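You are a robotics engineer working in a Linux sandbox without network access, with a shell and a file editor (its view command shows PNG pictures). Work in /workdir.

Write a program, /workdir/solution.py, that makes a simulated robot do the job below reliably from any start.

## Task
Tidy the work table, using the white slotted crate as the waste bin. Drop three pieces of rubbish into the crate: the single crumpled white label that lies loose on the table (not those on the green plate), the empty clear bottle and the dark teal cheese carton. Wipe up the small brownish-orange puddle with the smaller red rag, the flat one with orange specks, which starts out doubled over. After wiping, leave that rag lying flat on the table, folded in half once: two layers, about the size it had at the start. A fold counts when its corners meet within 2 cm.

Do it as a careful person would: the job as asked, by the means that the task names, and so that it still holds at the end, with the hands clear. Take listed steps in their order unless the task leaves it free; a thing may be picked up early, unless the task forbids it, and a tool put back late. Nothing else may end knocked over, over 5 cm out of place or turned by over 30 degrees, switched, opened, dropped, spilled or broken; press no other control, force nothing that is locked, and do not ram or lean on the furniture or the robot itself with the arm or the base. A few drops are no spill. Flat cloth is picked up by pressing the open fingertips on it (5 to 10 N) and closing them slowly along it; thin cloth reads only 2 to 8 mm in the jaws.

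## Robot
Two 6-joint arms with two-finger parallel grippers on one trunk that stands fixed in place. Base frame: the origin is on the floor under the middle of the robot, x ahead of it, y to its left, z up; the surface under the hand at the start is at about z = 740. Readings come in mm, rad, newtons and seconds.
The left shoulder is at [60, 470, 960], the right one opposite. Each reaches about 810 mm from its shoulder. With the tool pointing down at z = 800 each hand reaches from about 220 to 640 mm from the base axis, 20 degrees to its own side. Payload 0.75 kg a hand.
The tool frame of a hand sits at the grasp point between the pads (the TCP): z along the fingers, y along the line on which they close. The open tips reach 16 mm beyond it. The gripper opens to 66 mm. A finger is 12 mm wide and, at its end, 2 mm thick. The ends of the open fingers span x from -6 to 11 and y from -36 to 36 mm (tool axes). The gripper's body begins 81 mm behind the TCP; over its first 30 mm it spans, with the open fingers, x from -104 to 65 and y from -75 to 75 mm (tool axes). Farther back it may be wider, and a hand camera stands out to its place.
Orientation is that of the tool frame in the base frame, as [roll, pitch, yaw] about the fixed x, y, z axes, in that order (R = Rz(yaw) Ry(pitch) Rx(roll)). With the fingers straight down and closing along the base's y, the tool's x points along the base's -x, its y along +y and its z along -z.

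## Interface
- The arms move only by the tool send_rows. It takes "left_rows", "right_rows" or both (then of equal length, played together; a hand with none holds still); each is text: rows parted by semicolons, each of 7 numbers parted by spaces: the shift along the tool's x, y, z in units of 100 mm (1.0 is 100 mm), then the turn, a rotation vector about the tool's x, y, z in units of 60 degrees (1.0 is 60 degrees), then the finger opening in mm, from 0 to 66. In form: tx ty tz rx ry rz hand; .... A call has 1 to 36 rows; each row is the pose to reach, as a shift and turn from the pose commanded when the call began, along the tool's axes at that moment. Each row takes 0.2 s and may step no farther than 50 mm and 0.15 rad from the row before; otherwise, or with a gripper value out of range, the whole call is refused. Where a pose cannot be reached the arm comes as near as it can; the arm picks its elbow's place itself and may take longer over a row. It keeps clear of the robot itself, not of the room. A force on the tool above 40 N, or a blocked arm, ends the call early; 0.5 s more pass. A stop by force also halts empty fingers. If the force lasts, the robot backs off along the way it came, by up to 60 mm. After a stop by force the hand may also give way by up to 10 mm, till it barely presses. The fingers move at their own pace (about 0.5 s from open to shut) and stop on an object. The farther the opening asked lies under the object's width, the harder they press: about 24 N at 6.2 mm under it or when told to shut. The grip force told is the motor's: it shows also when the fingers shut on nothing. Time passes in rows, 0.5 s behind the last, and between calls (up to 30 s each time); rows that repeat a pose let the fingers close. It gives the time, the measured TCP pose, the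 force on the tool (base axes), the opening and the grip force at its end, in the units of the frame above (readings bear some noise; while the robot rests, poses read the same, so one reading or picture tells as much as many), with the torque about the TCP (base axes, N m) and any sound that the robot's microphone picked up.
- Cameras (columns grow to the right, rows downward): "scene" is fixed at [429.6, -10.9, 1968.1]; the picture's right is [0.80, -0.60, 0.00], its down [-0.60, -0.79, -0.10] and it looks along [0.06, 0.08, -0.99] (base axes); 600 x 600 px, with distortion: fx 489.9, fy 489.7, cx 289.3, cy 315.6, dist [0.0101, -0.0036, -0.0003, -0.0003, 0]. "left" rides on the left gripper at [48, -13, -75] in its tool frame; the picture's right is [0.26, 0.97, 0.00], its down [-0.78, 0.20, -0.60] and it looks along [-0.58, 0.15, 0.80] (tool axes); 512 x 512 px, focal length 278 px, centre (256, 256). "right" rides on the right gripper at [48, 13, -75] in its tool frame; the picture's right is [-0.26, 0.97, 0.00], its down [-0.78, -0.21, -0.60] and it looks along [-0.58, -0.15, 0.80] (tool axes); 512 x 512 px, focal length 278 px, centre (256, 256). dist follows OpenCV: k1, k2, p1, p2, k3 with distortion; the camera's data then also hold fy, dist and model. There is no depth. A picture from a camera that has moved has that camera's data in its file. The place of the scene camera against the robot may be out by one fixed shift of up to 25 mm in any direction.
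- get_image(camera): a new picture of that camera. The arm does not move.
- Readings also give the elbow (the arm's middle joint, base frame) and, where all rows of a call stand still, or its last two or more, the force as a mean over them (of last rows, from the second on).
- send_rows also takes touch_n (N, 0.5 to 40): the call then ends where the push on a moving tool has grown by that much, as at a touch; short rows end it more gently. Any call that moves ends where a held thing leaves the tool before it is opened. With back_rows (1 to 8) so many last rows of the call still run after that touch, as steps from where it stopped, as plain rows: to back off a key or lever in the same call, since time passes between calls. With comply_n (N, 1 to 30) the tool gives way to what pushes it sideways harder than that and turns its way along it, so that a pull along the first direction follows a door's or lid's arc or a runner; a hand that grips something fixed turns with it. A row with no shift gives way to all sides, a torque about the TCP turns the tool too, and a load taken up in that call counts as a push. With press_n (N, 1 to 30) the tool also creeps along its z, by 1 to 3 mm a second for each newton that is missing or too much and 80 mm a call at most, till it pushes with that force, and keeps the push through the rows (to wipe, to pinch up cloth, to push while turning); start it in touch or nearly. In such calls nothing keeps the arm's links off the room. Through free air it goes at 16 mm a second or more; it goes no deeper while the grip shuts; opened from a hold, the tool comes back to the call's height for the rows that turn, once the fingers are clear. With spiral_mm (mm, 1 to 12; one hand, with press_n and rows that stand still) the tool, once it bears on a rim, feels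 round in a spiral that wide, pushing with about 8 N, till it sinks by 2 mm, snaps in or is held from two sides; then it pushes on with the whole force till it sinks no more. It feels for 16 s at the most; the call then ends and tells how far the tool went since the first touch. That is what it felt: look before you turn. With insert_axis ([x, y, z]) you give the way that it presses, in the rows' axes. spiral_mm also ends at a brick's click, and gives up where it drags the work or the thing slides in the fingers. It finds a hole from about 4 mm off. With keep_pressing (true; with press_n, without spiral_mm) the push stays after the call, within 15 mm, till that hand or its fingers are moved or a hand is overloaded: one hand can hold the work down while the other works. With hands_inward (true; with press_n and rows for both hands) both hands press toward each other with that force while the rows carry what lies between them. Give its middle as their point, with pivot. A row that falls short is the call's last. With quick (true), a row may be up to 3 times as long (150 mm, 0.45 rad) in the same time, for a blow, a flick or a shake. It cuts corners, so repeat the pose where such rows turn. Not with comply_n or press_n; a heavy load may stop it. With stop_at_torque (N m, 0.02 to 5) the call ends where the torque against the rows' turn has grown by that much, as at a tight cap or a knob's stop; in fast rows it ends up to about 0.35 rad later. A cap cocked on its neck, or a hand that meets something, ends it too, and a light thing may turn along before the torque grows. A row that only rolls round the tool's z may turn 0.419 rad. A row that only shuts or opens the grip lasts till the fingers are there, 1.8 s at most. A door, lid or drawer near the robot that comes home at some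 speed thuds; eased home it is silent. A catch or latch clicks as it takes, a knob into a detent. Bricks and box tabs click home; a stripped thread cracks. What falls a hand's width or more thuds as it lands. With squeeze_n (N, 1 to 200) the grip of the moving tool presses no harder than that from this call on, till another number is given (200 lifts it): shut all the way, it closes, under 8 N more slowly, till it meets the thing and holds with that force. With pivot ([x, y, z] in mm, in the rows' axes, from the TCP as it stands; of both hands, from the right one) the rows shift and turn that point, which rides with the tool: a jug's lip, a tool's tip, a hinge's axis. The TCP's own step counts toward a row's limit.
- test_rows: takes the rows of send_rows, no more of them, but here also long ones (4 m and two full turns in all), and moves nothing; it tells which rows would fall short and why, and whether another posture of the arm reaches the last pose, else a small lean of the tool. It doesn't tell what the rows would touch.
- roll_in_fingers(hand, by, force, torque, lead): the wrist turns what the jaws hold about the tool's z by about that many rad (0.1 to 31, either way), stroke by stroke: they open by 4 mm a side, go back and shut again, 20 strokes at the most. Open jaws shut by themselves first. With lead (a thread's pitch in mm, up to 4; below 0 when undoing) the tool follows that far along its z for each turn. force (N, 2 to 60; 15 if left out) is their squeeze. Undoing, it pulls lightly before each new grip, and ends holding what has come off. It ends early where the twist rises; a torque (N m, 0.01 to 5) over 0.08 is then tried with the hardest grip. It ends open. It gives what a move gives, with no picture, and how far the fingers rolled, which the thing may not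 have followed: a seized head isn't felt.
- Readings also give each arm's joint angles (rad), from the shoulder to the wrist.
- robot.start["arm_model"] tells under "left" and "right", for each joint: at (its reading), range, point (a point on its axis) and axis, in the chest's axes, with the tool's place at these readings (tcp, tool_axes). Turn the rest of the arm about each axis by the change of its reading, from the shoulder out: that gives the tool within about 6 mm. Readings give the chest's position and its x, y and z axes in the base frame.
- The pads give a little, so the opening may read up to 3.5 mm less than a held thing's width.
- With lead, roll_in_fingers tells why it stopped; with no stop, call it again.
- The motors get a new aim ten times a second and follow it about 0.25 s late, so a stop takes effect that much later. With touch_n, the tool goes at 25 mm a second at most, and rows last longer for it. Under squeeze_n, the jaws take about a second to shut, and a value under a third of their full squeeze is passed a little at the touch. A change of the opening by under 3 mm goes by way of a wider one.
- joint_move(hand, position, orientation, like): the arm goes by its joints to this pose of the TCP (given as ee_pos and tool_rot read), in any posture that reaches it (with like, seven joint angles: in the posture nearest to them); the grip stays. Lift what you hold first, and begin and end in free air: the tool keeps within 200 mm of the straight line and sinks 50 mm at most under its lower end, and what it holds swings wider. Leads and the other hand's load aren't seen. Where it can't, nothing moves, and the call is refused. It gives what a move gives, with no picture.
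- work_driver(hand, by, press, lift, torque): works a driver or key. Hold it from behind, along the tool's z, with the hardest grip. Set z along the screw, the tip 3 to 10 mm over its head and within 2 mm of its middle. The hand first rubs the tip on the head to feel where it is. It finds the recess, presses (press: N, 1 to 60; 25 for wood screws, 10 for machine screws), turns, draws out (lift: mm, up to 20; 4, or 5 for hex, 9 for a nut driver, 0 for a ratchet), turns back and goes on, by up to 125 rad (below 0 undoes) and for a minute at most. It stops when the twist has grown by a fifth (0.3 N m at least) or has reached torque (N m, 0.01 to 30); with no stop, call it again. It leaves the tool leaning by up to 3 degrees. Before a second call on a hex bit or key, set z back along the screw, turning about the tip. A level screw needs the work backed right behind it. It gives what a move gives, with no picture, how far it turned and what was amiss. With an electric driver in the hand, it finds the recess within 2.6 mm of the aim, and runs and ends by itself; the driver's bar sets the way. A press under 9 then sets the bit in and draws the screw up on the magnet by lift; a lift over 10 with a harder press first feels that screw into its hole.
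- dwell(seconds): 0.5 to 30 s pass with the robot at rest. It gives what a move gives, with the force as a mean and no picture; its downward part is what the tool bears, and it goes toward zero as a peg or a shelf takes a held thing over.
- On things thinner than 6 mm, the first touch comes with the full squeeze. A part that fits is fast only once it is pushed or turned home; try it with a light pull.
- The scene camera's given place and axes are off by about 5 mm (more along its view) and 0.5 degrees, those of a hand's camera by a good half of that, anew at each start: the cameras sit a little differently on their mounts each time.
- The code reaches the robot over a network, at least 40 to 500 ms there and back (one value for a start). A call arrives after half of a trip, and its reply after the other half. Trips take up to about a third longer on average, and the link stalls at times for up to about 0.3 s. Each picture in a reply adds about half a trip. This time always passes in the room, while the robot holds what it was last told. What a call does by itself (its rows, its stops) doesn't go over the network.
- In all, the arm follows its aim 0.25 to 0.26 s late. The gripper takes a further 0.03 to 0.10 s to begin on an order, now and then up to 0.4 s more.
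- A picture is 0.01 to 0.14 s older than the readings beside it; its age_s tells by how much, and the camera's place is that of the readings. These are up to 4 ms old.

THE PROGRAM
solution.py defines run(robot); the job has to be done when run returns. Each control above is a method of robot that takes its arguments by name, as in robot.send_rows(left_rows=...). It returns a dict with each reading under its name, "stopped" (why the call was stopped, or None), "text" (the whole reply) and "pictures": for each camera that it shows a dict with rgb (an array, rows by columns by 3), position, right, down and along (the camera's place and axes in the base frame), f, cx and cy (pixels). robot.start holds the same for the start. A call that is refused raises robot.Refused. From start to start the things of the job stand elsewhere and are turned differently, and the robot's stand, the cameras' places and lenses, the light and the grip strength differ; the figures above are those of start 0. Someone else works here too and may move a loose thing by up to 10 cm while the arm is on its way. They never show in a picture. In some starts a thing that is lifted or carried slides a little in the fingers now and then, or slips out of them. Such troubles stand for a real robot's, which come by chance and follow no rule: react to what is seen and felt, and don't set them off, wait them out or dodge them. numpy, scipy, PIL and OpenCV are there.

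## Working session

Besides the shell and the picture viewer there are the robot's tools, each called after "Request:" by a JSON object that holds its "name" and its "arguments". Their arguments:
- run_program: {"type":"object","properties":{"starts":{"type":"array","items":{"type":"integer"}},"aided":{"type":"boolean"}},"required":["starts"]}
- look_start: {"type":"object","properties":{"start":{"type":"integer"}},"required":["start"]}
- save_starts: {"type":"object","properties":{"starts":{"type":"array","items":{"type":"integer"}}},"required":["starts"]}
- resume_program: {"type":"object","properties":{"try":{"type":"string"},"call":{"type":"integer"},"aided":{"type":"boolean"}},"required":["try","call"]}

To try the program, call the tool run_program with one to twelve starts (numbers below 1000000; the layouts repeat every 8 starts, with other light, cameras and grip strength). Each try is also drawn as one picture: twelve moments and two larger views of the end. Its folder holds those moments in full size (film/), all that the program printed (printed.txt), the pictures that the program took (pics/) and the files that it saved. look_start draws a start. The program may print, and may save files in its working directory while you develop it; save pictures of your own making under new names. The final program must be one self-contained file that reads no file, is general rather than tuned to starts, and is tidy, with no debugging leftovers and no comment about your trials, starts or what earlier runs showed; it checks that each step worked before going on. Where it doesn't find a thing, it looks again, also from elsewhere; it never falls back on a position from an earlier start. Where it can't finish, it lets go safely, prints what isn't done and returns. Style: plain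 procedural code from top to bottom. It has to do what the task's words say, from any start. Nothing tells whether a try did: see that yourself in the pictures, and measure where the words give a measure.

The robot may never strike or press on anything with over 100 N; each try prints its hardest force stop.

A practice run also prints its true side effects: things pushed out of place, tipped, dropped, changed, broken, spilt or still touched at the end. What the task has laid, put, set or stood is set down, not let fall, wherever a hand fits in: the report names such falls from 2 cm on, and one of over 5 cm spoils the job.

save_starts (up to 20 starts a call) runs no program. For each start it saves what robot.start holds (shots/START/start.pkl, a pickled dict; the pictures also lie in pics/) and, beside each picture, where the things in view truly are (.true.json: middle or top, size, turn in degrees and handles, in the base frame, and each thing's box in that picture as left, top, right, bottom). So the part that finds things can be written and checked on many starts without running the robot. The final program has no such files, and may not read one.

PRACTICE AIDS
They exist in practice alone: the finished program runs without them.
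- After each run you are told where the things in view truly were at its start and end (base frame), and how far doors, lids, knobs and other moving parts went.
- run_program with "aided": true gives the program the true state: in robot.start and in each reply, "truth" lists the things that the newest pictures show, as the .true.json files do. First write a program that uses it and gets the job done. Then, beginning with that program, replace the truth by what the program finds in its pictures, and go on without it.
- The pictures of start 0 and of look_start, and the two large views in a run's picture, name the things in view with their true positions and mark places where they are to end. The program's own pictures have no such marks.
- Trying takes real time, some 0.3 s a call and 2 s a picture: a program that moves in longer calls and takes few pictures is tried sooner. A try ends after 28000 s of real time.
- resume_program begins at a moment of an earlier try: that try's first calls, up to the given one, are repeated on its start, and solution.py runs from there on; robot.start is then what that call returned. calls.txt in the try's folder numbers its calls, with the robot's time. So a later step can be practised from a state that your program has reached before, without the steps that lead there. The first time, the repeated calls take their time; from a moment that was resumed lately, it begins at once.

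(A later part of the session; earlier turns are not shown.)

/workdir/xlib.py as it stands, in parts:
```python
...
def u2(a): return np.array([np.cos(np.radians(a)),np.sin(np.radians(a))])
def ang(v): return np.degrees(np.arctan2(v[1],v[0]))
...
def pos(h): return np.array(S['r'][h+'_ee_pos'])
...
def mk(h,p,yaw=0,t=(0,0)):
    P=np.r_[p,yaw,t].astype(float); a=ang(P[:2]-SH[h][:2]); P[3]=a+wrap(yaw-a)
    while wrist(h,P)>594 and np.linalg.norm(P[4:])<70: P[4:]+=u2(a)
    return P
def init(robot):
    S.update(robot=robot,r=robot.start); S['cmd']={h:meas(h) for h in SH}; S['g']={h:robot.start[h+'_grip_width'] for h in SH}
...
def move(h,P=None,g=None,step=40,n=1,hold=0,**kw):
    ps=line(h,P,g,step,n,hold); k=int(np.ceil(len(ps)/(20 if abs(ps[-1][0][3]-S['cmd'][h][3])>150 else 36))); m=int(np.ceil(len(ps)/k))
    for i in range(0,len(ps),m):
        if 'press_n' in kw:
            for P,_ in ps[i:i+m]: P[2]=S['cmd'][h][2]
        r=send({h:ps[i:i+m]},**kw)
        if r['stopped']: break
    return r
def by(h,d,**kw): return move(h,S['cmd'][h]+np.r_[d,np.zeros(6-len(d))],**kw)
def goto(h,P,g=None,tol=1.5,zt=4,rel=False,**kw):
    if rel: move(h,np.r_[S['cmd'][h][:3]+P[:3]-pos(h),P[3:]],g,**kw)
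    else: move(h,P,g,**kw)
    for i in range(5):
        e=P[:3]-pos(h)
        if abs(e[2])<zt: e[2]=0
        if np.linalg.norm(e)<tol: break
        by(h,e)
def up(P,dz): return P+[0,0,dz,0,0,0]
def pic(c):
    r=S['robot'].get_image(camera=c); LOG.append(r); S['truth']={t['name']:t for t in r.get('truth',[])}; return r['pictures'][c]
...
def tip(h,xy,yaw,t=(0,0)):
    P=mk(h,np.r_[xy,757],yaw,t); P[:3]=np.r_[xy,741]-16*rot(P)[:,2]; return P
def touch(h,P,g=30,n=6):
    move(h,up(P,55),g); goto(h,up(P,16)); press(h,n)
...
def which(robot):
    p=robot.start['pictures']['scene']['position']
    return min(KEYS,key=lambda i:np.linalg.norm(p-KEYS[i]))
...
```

```bash
cd /workdir; cat xlib.py; echo ------; cat x.py; echo -----; cat vis.py; cat last.sh; cat mont.py
```

```text
import numpy as np, pickle, time
from scipy.spatial.transform import Rotation as Rot
np.set_printoptions(suppress=True,precision=1,linewidth=200)
LOG=[]; S={}; SH={'left':np.array([60.,470,960]),'right':np.array([60.,-470,960])}
def u2(a): return np.array([np.cos(np.radians(a)),np.sin(np.radians(a))])
def ang(v): return np.degrees(np.arctan2(v[1],v[0]))
def wrap(a,m=360): return (a+m/2)%m-m/2
def rot(P): return Rot.from_rotvec([P[5],-P[4],0],degrees=True).as_matrix()@Rot.from_euler('z',P[3],degrees=True).as_matrix()@np.diag([-1.,1,-1])
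def meas(h,near=0):
    r=S['r']; R=Rot.from_euler('xyz',r[h+'_tool_rot']).as_matrix(); z=R[:,2]
    t=z[:2]/max(1e-9,np.linalg.norm(z[:2]))*np.degrees(np.arccos(min(1,-z[2]))); Q=Rot.from_rotvec([t[1],-t[0],0],degrees=True).as_matrix().T@R
    return np.r_[r[h+'_ee_pos'],near+wrap(ang(-Q[:,0])-near),t]
def pos(h): return np.array(S['r'][h+'_ee_pos'])
def wrist(h,P): return np.linalg.norm(P[:3]-200*rot(P)[:,2]-SH[h])
def mk(h,p,yaw=0,t=(0,0)):
    P=np.r_[p,yaw,t].astype(float); a=ang(P[:2]-SH[h][:2]); P[3]=a+wrap(yaw-a)
    while wrist(h,P)>594 and np.linalg.norm(P[4:])<70: P[4:]+=u2(a)
    return P
def init(robot):
    S.update(robot=robot,r=robot.start); S['cmd']={h:meas(h) for h in SH}; S['g']={h:robot.start[h+'_grip_width'] for h in SH}
def rowtext(h,ps):
    P0=S['cmd'][h]; R0=rot(P0)
    return ';'.join(' '.join(f'{v:.5f}' for v in [*(R0.T@(P[:3]-P0[:3])/100),*(Rot.from_matrix(R0.T@rot(P)).as_rotvec()/np.radians(60)),min(66,max(0,g))]) for P,g in ps)
def send(paths,v=False,**kw):
    if 'press_n' in kw:
        h=list(paths)[0]; kw['insert_axis']=[float(x) for x in rot(S['cmd'][h]).T@[0,0,-1]]
    r=S['robot'].send_rows(**{h+'_rows':rowtext(h,ps) for h,ps in paths.items()},**kw); S['r']=r; LOG.append(r)
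    ex=[k[:90] for k in r if not k.startswith(('left_','right_','chest','left j','right j','stops so')) and k not in('t','text','truth','pictures','stopped')]
    for h,ps in paths.items():
        P=ps[-1][0].copy(); S['g'][h]=ps[-1][1]
        if r['stopped'] or any('reach' in k for k in ex): P=meas(h,P[3])
        elif 'press_n' in kw: P[2]=pos(h)[2]-16
        S['cmd'][h]=P
        if v or ex: print(' ',h,r['t'],pos(h),'F',r[h+'_contact_force'],'g',r[h+'_grip_width'],ex)
    return r
def line(h,P=None,g=None,step=40,n=1,hold=0):
    P0=S['cmd'][h]; P=P0 if P is None else P; g0=S['g'][h]; g=g0 if g is None else g; d=P-P0
    n=int(max(n,np.ceil(np.linalg.norm(d[:3])/step),np.ceil((abs(d[3])+np.linalg.norm(d[4:]))/8))); out=[]
    for f in list(np.arange(1,n+1)/n)+[1]*hold:
        Q=P0+d*f; w=wrist(h,Q)
        if w>602: Q[:3]-=(Q[:3]-200*rot(Q)[:,2]-SH[h])*(1-602/w)
        out.append((Q,g0+(g-g0)*f))
    return out
def move(h,P=None,g=None,step=40,n=1,hold=0,**kw):
    ps=line(h,P,g,step,n,hold); k=int(np.ceil(len(ps)/(20 if abs(ps[-1][0][3]-S['cmd'][h][3])>150 else 36))); m=int(np.ceil(len(ps)/k))
    for i in range(0,len(ps),m):
        if 'press_n' in kw:
            for P,_ in ps[i:i+m]: P[2]=S['cmd'][h][2]
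        r=send({h:ps[i:i+m]},**kw)
        if r['stopped']: break
    return r
def by(h,d,**kw): return move(h,S['cmd'][h]+np.r_[d,np.zeros(6-len(d))],**kw)
def goto(h,P,g=None,tol=1.5,zt=4,rel=False,**kw):
    if rel: move(h,np.r_[S['cmd'][h][:3]+P[:3]-pos(h),P[3:]],g,**kw)
    else: move(h,P,g,**kw)
    for i in range(5):
        e=P[:3]-pos(h)
        if abs(e[2])<zt: e[2]=0
        if np.linalg.norm(e)<tol: break
        by(h,e)
def up(P,dz): return P+[0,0,dz,0,0,0]
def pic(c):
    r=S['robot'].get_image(camera=c); LOG.append(r); S['truth']={t['name']:t for t in r.get('truth',[])}; return r['pictures'][c]
def rag(tag,c='right'):
    pic(c); t=S['truth'].get('small rag')
    if t is None: print(tag,'not seen'); return
    C=np.array(t['own_corners']); print(tag,*[','.join(map(str,c)) for c in C.astype(int)],'gaps',np.linalg.norm(C[[0,3]]-C[[1,2]],axis=1),t['top_z'],t['lies_open']); return C
def save(): pickle.dump(LOG,open('log.pkl','wb'))
def press(h,n=6):
    for i in range(4):
        z=pos(h)[2]; move(h,hold=7,press_n=n)
        if i and abs(pos(h)[2]-z)<0.7: break
def tip(h,xy,yaw,t=(0,0)):
    P=mk(h,np.r_[xy,757],yaw,t); P[:3]=np.r_[xy,741]-16*rot(P)[:,2]; return P
def touch(h,P,g=30,n=6):
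    move(h,up(P,55),g); goto(h,up(P,16)); press(h,n)
def lift(h,dz,**kw):
    p=pos(h); P=S['cmd'][h].copy(); P[:2]=p[:2]; move(h,P); by(h,[0,0,24+dz*0.6],step=10)
    goto(h,np.r_[p+[0,0,dz],P[3:]],tol=3,zt=2,step=10,rel=True,**kw)
U=np.array([0.982,-0.191]); N=np.array([-0.191,-0.982])
def which(robot):
    p=robot.start['pictures']['scene']['position']
    return min(KEYS,key=lambda i:np.linalg.norm(p-KEYS[i]))
KEYS= {0: [429.6, -10.9, 1968.1], 1: [706.4, -199.6, 1883.9], 2: [788.0, 40.8, 1895.3], 3: [678.6, -132.3, 1934.5], 4: [872.2, -74.8, 1847.6], 5: [740.2, 478.4, 1941.4], 6: [759.2, 31.4, 1984.7], 7: [779.5, 361.3, 1975.8], 8: [733.1, 329.8, 1955.0], 9: [677.0, -138.9, 1908.4], 10: [757.8, -147.8, 1867.1], 11: [878.8, 174.1, 1924.8], 12: [612.5, 366.6, 1905.9], 13: [897.9, 390.3, 1915.5], 14: [923.6, 164.0, 1953.9], 15: [512.0, -174.4, 2315.3]}
------
def drop(T,z,k,tilt=33):
    h='left'; t=T['slotted crate']; c=np.array(t['centre'][:2]); a=ang(c-[60,470]); A=np.array([u2(t['yaw']),u2(t['yaw']+90)])
    p=np.array([60,470])+u2(a+k)*708; q=np.clip(A@(p-c),[-70,-120],[70,120]); p=c+q@A; a=ang(p-[60,470])
    P=S['cmd'][h]; move(h,mk(h,np.r_[P[:2],1065],P[3],P[4:]),step=25); print(' lifted',S['r']['left_grip_width'])
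    H=mk(h,np.r_[p-30*u2(a),1050],a,tilt*u2(a)); move(h,H,step=30); move(h,mk(h,np.r_[p,z],a,tilt*u2(a)),step=20,v=True); move(h,g=14,n=3);move(h,g=66,hold=2); move(h,H)
def rubbish(T,k):
    h='left'; l=np.array(T['crumpled label']['centre'][:2]); b=np.array(T['empty bottle']['centre'][:2]); a=ang(b-l); a=-6+90*round((a+6)/90)
    P=tip(h,l,a-180,24*u2(a)); B=P-np.r_[40*u2(a),0,0,0,0]
    move(h,up(B,240),54); move(h,up(B,100)); touch(h,P,54,6)
    move(h,g=0,n=10,hold=3,press_n=6,v=True); by(h,np.r_[-20*u2(a),90],step=15); pic(h); by(h,np.r_[-20*u2(a),80])
    drop(T,850,0); pic(h); t=S['truth'].get('crumpled label'); print('LABEL',t and (t['centre'],t['lies_open']))
    move(h,mk(h,np.r_[b,1000]),66); goto(h,mk(h,np.r_[b,886]),step=20); move(h,g=0,n=3,hold=3); drop(T,945,6)
    c=np.array(T['cheese carton']['centre'][:2]); move(h,mk(h,np.r_[c,950],-88.6),66); goto(h,mk(h,np.r_[c,803],-88.6)); pic(h); goto(h,mk(h,np.r_[c,764],-88.6),step=8,rel=True); move(h,g=0,n=2,hold=3,v=True); drop(T,900,-6)
    move(h,mk(h,[300,300,1000]))
def frame(C):
    A=np.array([[9.7,55.2],[187.7,89.9]]); t=ang(C[3,:2]-C[0,:2])+ang(A[1]-A[0]); u=u2(t); n=u2(t-90)
    o=(C[0,:2]+C[3,:2])/2-A.mean(0)@np.array([u,n]); return o,u,n,t
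def run(robot):
    init(robot); k=which(robot); move('right',mk('right',[300,-300,1000])); pic('scene'); T=S['truth']
    rubbish(T,k); h='right'; dy=T['cheese carton']['centre'][1]-100
    n0={0:45,8:45,3:72,11:72,1:45,9:72}[k]
    touch(h,tip(h,np.array([279,32+dy])+120*U+n0*N,79),46,4)
    by(h,[-55,-165+n0,0],step=6,press_n=4); rag('w1'); by(h,[-15,-50,0],step=6,press_n=4); rag('w2')
    move(h,mk(h,[340,-170+dy,740],0),n=20,press_n=4); rag('rot')
    move(h,mk(h,[375-n0,-10,740],0),step=6,press_n=4); rag('back'); lift(h,30)
    move(h,mk(h,[290,-60,880]),66); C=rag('placed'); o,u,n,t=frame(C)
    move(h,mk(h,[300,-200,900],t))
    g='left'; P=tip(g,o+100*u+82*n,t+180,38*u)
    move(g,P+[0,40,120,0,0,0],0); touch(g,P,0,5)
    touch(h,tip(h,o+178*u+35*n,t),24,3); move(h,g=0,n=8,hold=3,press_n=3,v=True); rag('pinched'); lift(h,4 if k in(0,3,1) else 10); p=pos(h)
    goto(h,np.r_[p[:2]-5*u+18*n,p[2],t-5,0,0],step=4,rel=True); rag('half')
    goto(h,np.r_[p[:2]-10*u+36*n,p[2],t-10,0,0],step=4,rel=True); rag('pulled'); pic(g)
    move(h,g=24,n=5); by(h,[0,0,50],step=10); rag('up'); move(h,mk(h,[300,-200,900]),66)
    lift(g,40); move(g,mk(g,[300,300,1000])); move(h,mk(h,[290,-20,860]),66); rag('end')
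    save()
-----
import numpy as np,cv2,pickle
from scipy.spatial.transform import Rotation as Rot
def proj(c,P):
    P=np.asarray(P,float); d=P-c['position']; z=d@c['along']; x=d@c['right']/z; y=d@c['down']/z
    if 'dist' in c:
        k1,k2,p1,p2,k3=c['dist']; r2=x*x+y*y; s=1+k1*r2+k2*r2*r2+k3*r2**3
        x,y=x*s+2*p1*x*y+p2*(r2+2*x*x), y*s+p1*(r2+2*y*y)+2*p2*x*y
    return np.stack([c['cx']+c['f']*x,c['cy']+c.get('fy',c['f'])*y],-1)
def ortho(c,x0,x1,y0,y1,res,z=740):
    xs=np.arange(x1,x0,-res); ys=np.arange(y1,y0,-res)
    X,Y=np.meshgrid(xs,ys,indexing='ij'); P=np.stack([X,Y,np.full_like(X,z)],-1)
    uv=proj(c,P).astype(np.float32); uv[((P-c['position'])@c['along'])<1]=-10
    return cv2.remap(c['rgb'],uv[...,0],uv[...,1],cv2.INTER_CUBIC)
# usage: last.sh cols size [glob]  -> montage of the newest run's pictures
n=$(ls runs | tail -1 | cut -c1-3); python3 mont.py v/a.png $1 $2 $(ls runs/${n}_*/pics/${3:-*}.png | grep -v '/000_')
import cv2,sys,numpy as np
out=sys.argv[1]; cols=int(sys.argv[2]); sz=int(sys.argv[3]); fs=sys.argv[4:]
ims=[]
for f in fs:
    im=cv2.imread(f); im=cv2.resize(im,(sz,int(sz*im.shape[0]/im.shape[1])),interpolation=cv2.INTER_AREA if sz<im.shape[1] else cv2.INTER_CUBIC)
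    t='/'.join([f.split('/')[-3][:16],f.split('/')[-1][:-4]]) if f.count('/')>1 else f
    cv2.putText(im,t,(3,13),0,0.45,(0,0,0),3); cv2.putText(im,t,(3,13),0,0.45,(0,255,255),1); ims.append(im)
h=max(i.shape[0] for i in ims)
ims=[cv2.copyMakeBorder(i,0,h-i.shape[0],0,0,0) for i in ims]
while len(ims)%cols: ims.append(np.zeros_like(ims[0]))
cv2.imwrite(out,np.vstack([np.hstack(ims[i:i+cols]) for i in range(0,len(ims),cols)]))
```

```bash
cd /workdir; ls runs/010_start0 runs/010_start0/pics runs/010_start0/film; cat runs/010_start0/printed.txt | cut -c1-220; echo; cat runs/010_start3/printed.txt | cut -c1-220; cat runs/010_start0/calls.txt | head -70
```

```text
runs/010_start0:
calls.txt
film
film.png
log.pkl
pics
printed.txt
solution.py

runs/010_start0/film:
00_0s.png
01_9s.png
02_27s.png
03_39s.png
04_57s.png
05_69s.png
06_88s.png
07_100s.png
08_120s.png
09_134s.png
10_161s.png
11_171s.png

runs/010_start0/pics:
000_left.json
000_left.png
000_right.json
000_right.png
000_scene.json
000_scene.png
002_scene.json
002_scene.png
016_left.json
016_left.png
028_left.json
028_left.png
046_left.json
046_left.png
069_right.json
069_right.png
071_right.json
071_right.png
074_right.json
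074_right.png
077_right.json
077_right.png
082_right.json
082_right.png
101_right.json
101_right.png
112_right.json
112_right.png
114_right.json
114_right.png
115_left.json
115_left.png
118_right.json
118_right.png
128_right.json
128_right.png
  left 21.4 [354.5 191.1 756. ] F [-5.1, -1.9, 6.5] g 1.5 []
 lifted 1.5
  left 35.8 [753.4 334.8 856.8] F [-29.8, 6.6, 1.3] g 1.5 []
LABEL ([-95.0, -2133.0, 944.0], 0.33)
 lifted 30.0
  left 54.9 [762.9 407.2 950.7] F [-30.3, 2.9, -2.9] g 30.0 []
  left 58.7 [763.  407.3 951.1] F [-11.4, 1.8, -3.4] g 66.0 ['heard']
  left 69.3 [319.6 100.1 765.1] F [0.4, 0.1, 6.7] g 57.6 []
 lifted 57.6
  left 78.3 [734.1 263.1 901.8] F [-31.7, 9.6, -3.6] g 57.6 []
w1 229,-138,740 249,-133,743 412,-171,756 387,-190,760 gaps [20.8 31.7] 760.0 0.59
w2 215,-192,740 235,-185,743 397,-219,756 370,-238,751 gaps [21.4 33.4] 757.0 0.57
rot 314,-63,740 327,-80,743 334,-248,748 306,-233,754 gaps [21.6 32.3] 755.0 0.64
back 316,100,740 327,82,743 323,-88,748 297,-71,755 gaps [21.3 31.8] 756.0 0.64
placed 309,99,740 321,82,743 325,-87,747 297,-73,750 gaps [21.  31.4] 754.0 0.64
  right 143.7 [350.3 -60.7 758.6] F [-6.8, -9.2, 7.6] g 1.8 []
pinched 312,100,740 319,81,743 336,-82,753 303,-73,742 gaps [20.5 35.9] 758.0 0.58
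half 327,99,740 331,79,743 310,-79,745 285,-62,763 gaps [20.6 35.2] 766.0 0.54
pulled 332,98,740 334,77,743 289,-73,747 267,-51,763 gaps [21.3 35. ] 766.0 0.51
up 332,96,740 333,76,742 272,-75,751 252,-45,752 gaps [20.1 36.1] 771.0 0.53
end 332,96,740 333,76,742 272,-75,751 252,-45,752 gaps [20.1 36.1] 771.0 0.54

  left 25.5 [350.9 191.1 754.7] F [-7.9, 0.8, 18.2] g 1.4 []
 lifted 1.4
  left 41.0 [749.6 329.  848.8] F [-29.4, 6.9, 1.6] g 1.4 []
LABEL ([372.0, 1168.0, 919.0], 0.41)
 lifted 29.6
  left 62.1 [762.6 397.1 942. ] F [-12.3, 1.3, 1.4] g 29.6 []
  left 65.1 [762.9 397.  940.3] F [-27.6, 2.3, -1.9] g 65.5 ['heard']
  left 77.0 [319.4  99.5 765.5] F [3.9, -3.7, 8.5] g 57.7 []
 lifted 57.7
  left 86.5 [733.1 259.7 895.1] F [-30.1, 9.3, -2.2] g 57.7 []
w1 224,-114,740 246,-108,743 413,-140,744 396,-169,740 gaps [23.  33.9] 751.0 0.68
w2 210,-212,740 225,-196,743 383,-145,744 380,-178,740 gaps [22.1 33.4] 750.0 0.67
rot 267,-147,740 282,-131,741 414,-176,744 388,-198,742 gaps [22.  34.1] 755.0 0.59
back 315,98,740 328,82,742 340,-87,747 320,-68,763 gaps [20.7 31.9] 763.0 0.64
placed 312,101,740 325,84,742 339,-84,744 307,-73,740 gaps [21.5 34.1] 751.0 0.66
  right 160.5 [358.8 -56.4 760.9] F [-4.6, -3.8, 9.5] g 2.0 []
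pinched 308,98,740 321,84,742 346,-78,741 317,-72,740 gaps [19.2 29.6] 757.0 0.62
half 308,98,740 317,87,742 346,-82,742 316,-75,740 gaps [14.4 30.9] 758.0 0.57
pulled 309,98,740 312,90,742 325,-81,742 315,-75,740 gaps [ 8.8 11.8] 758.0 0.52
up 308,98,740 315,91,742 326,-82,741 315,-75,740 gaps [10.1 13.1] 756.0 0.55
end 307,98,740 314,92,742 326,-82,741 315,-75,740 gaps [ 9.4 13.1] 757.0 0.56
1 2.0 s send_rows
2 2.1 s get_image
3 5.5 s send_rows
4 8.7 s send_rows
5 10.1 s send_rows
6 11.1 s send_rows
7 11.8 s send_rows
8 12.6 s send_rows
9 14.8 s send_rows
10 17.0 s send_rows
11 21.4 s send_rows
12 23.4 s send_rows
13 23.5 s get_image
14 24.7 s send_rows
15 26.7 s send_rows
16 30.0 s send_rows
17 33.0 s send_rows
18 35.8 s send_rows
19 37.2 s send_rows
20 39.2 s send_rows
21 41.0 s send_rows
22 41.0 s get_image
23 43.2 s send_rows
24 45.0 s send_rows
25 45.8 s send_rows
26 48.0 s send_rows
27 50.1 s send_rows
28 53.1 s send_rows
29 54.9 s send_rows
30 56.9 s send_rows
31 58.7 s send_rows
32 59.9 s send_rows
33 63.6 s send_rows
34 65.0 s send_rows
35 65.8 s send_rows
36 65.9 s get_image
37 67.5 s send_rows
38 69.3 s send_rows
39 72.5 s send_rows
40 76.1 s send_rows
41 78.3 s send_rows
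42 79.5 s send_rows
43 80.8 s send_rows
44 82.2 s send_rows
45 85.0 s send_rows
46 87.6 s send_rows
47 88.5 s send_rows
48 89.2 s send_rows
49 90.0 s send_rows
50 92.2 s send_rows
51 94.4 s send_rows
52 99.5 s send_rows
53 99.6 s get_image
54 102.0 s send_rows
55 102.1 s get_image
56 106.7 s send_rows
57 106.8 s get_image
58 112.8 s send_rows
59 112.9 s get_image
60 113.7 s send_rows
61 115.3 s send_rows
62 116.3 s send_rows
63 117.4 s send_rows
64 117.5 s get_image
65 120.4 s send_rows
66 124.4 s send_rows
67 125.6 s send_rows
68 126.4 s send_rows
69 127.2 s send_rows
70 129.3 s send_rows
```

```bash
cd /workdir; python3 mont.py v/a.png 4 400 $(ls runs/010_start*/pics/*_left.png | grep -v '/000_' | awk -F/ '{c[$2]++; if(c[$2]<=3) print}')
```

```text
(no output)
```

View /workdir/v/a.png

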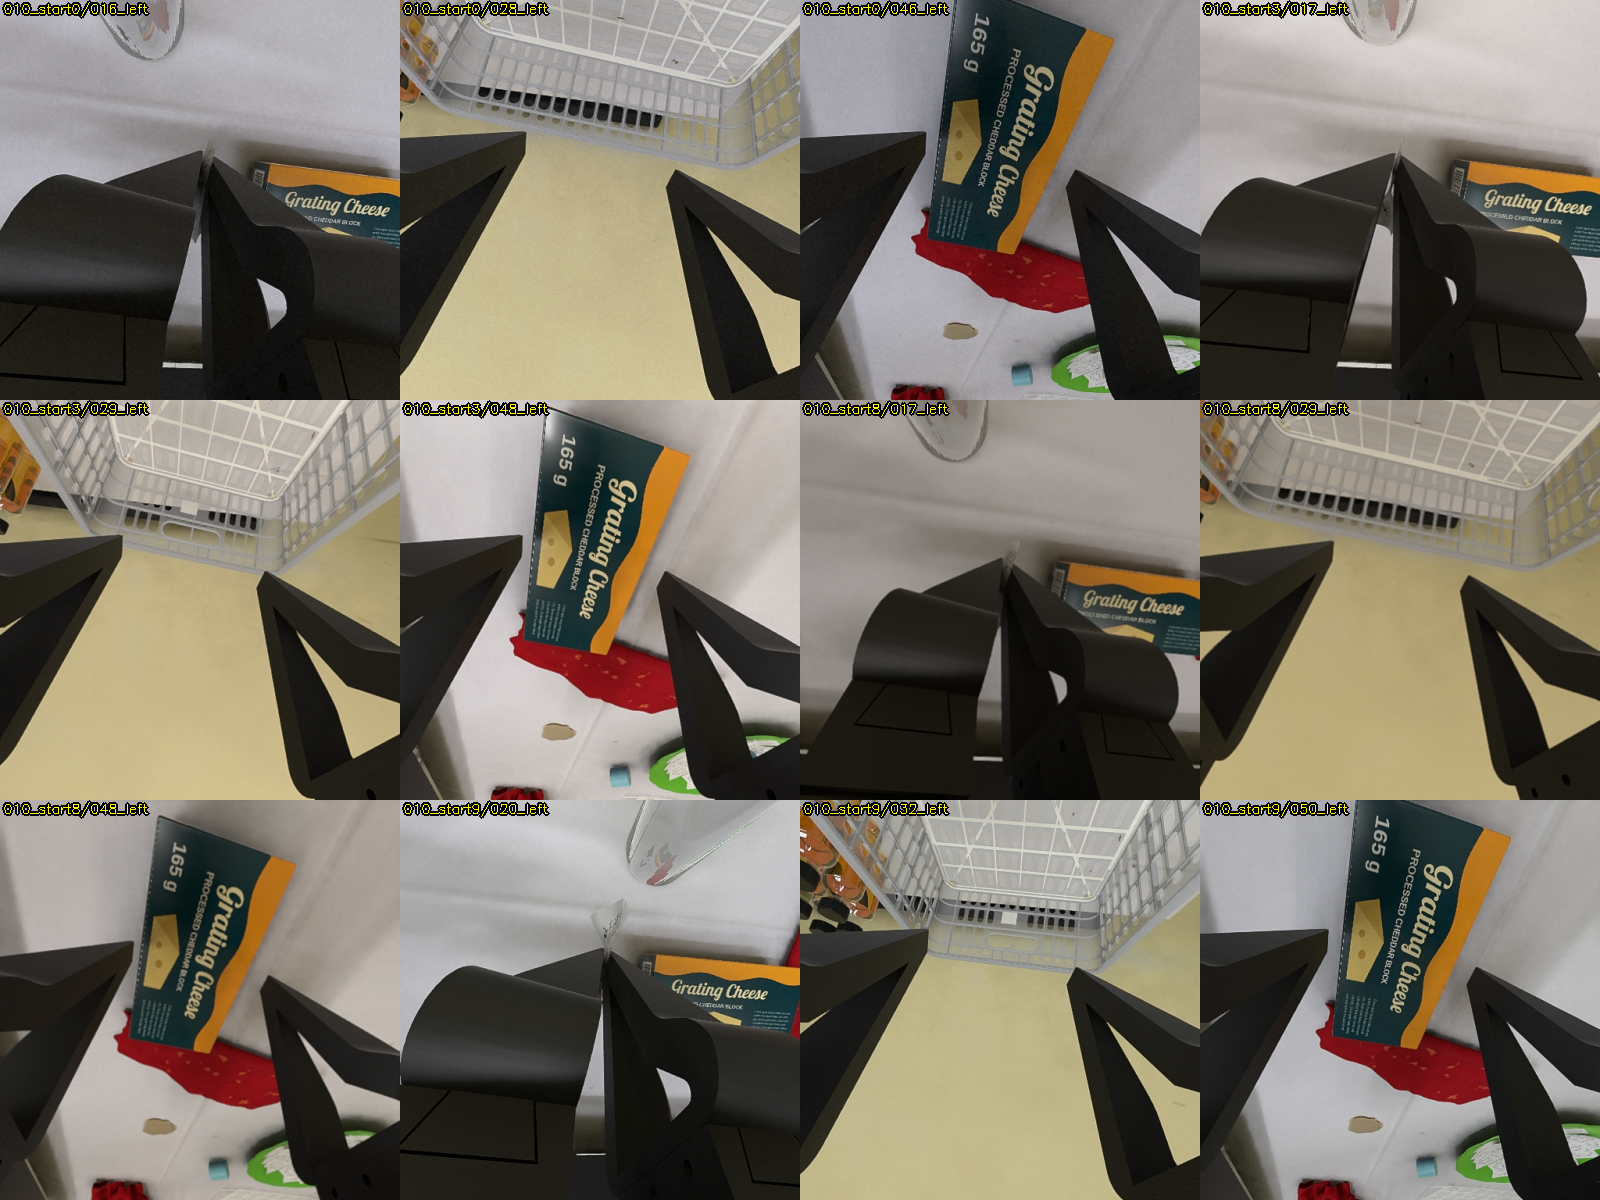

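```bash
cd /workdir; cat > x.py <<'EOF'
def lab(tag):
    pic('left'); t=S['truth'].get('crumpled label')
    if t is None: pic('scene'); t=S['truth'].get('crumpled label')
    print(tag,'LABEL',t and (t['centre'],t['lies_open'],t['top_z'])); return t
def pick(T,g0,g1,**kw):
    h='left'; l=np.array(T['crumpled label']['centre'][:2]); b=np.array(T['empty bottle']['centre'][:2]); a=ang(b-l); a=-6+90*round((a+6)/90)
    P=tip(h,l,a-180,24*u2(a)); B=P-np.r_[40*u2(a),0,0,0,0]
    move(h,up(B,240),g0); move(h,up(B,100)); touch(h,P,g0,6)
    move(h,g=g1,n=10,hold=3,press_n=6,v=True,**kw); by(h,np.r_[-20*u2(a),90],step=15); lab('held'); by(h,np.r_[-20*u2(a),80])
    P=S['cmd'][h]; move(h,mk(h,np.r_[P[:2],1000],P[3],P[4:]),step=25)
def spot(T):
    t=T['slotted crate']; c=np.array(t['centre'][:2]); A=np.array([u2(t['yaw']),u2(t['yaw']+90)])
    q=np.clip(A@(np.array([60,470])-c),[-40,-105],[40,105]); p=c+q@A; return p,ang(p-[60,470])
def letgo(p,a,z):
    h='left'; H=mk(h,np.r_[p,1000],a); move(h,H,step=30); goto(h,mk(h,np.r_[p,z],a),step=20,zt=6); print(' at',pos(h),S['r']['left_grip_width']); move(h,g=max(20,S['g'][h]+8),n=3); move(h,g=50,hold=6); by(h,[0,0,70]); t=lab('drop%d'%z); move(h,H); return t
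def repick(t,z):
    h='left'; p=np.array(t['centre'][:2]); a=ang(p-[60,470]); P=tip(h,p,a); P[2]+=z-740
    move(h,up(P,200),54); touch(h,P,54,5); move(h,g=0,n=8,hold=3,press_n=5,v=True); move(h,up(P,270),step=25)
def run(robot):
    init(robot); k=which(robot); move('right',mk('right',[300,-300,1000])); pic('scene'); T=S['truth']; h='left'
    if 'crumpled label' not in T:
        move(h,mk(h,[250,250,950])); pic(h); T={**T,**S['truth']}
    print(k,T['crumpled label'])
    g0,g1,kw={0:(54,12,{}),8:(54,6,{}),12:(26,0,{}),5:(54,0,dict(squeeze_n=2)),13:(54,18,{})}.get(k,(54,0,{}))
    pick(T,g0,g1,**kw); p,a=spot(T); c=np.array(T['slotted crate']['centre'][:2])
    if k in (0,8):
        a=ang(c-[60,470]); p=np.array([60,470])+u2(a)*708; H=mk(h,np.r_[p-30*u2(a),1000],a,33*u2(a)); move(h,H,step=30); lab('over'); move(h,mk(h,np.r_[p,850],a,33*u2(a)),step=20,v=True); move(h,g=25,n=3);move(h,g=66,hold=6); move(h,H); move(h,mk(h,[600,380,1000])); lab('drop'); return
    if k==3:
        for i in range(2):
            t=letgo(np.array([420,400]),0,860)
            if not t or abs(t['centre'][2]-745)>15: return
            repick(t,740)
    for z in {3:[775,850],11:[775,795,815,850],4:[795,795,815],12:[850,850],5:[850],13:[850]}[k]:
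        if 'done' in S: repick(t,746)
        S['done']=1; t=letgo(p,a,z)
        if not t or np.linalg.norm(np.array(t['centre'][:2])-p)>45: return
EOF
cat xlib.py x.py > solution.py
```

```text
(no output)
```

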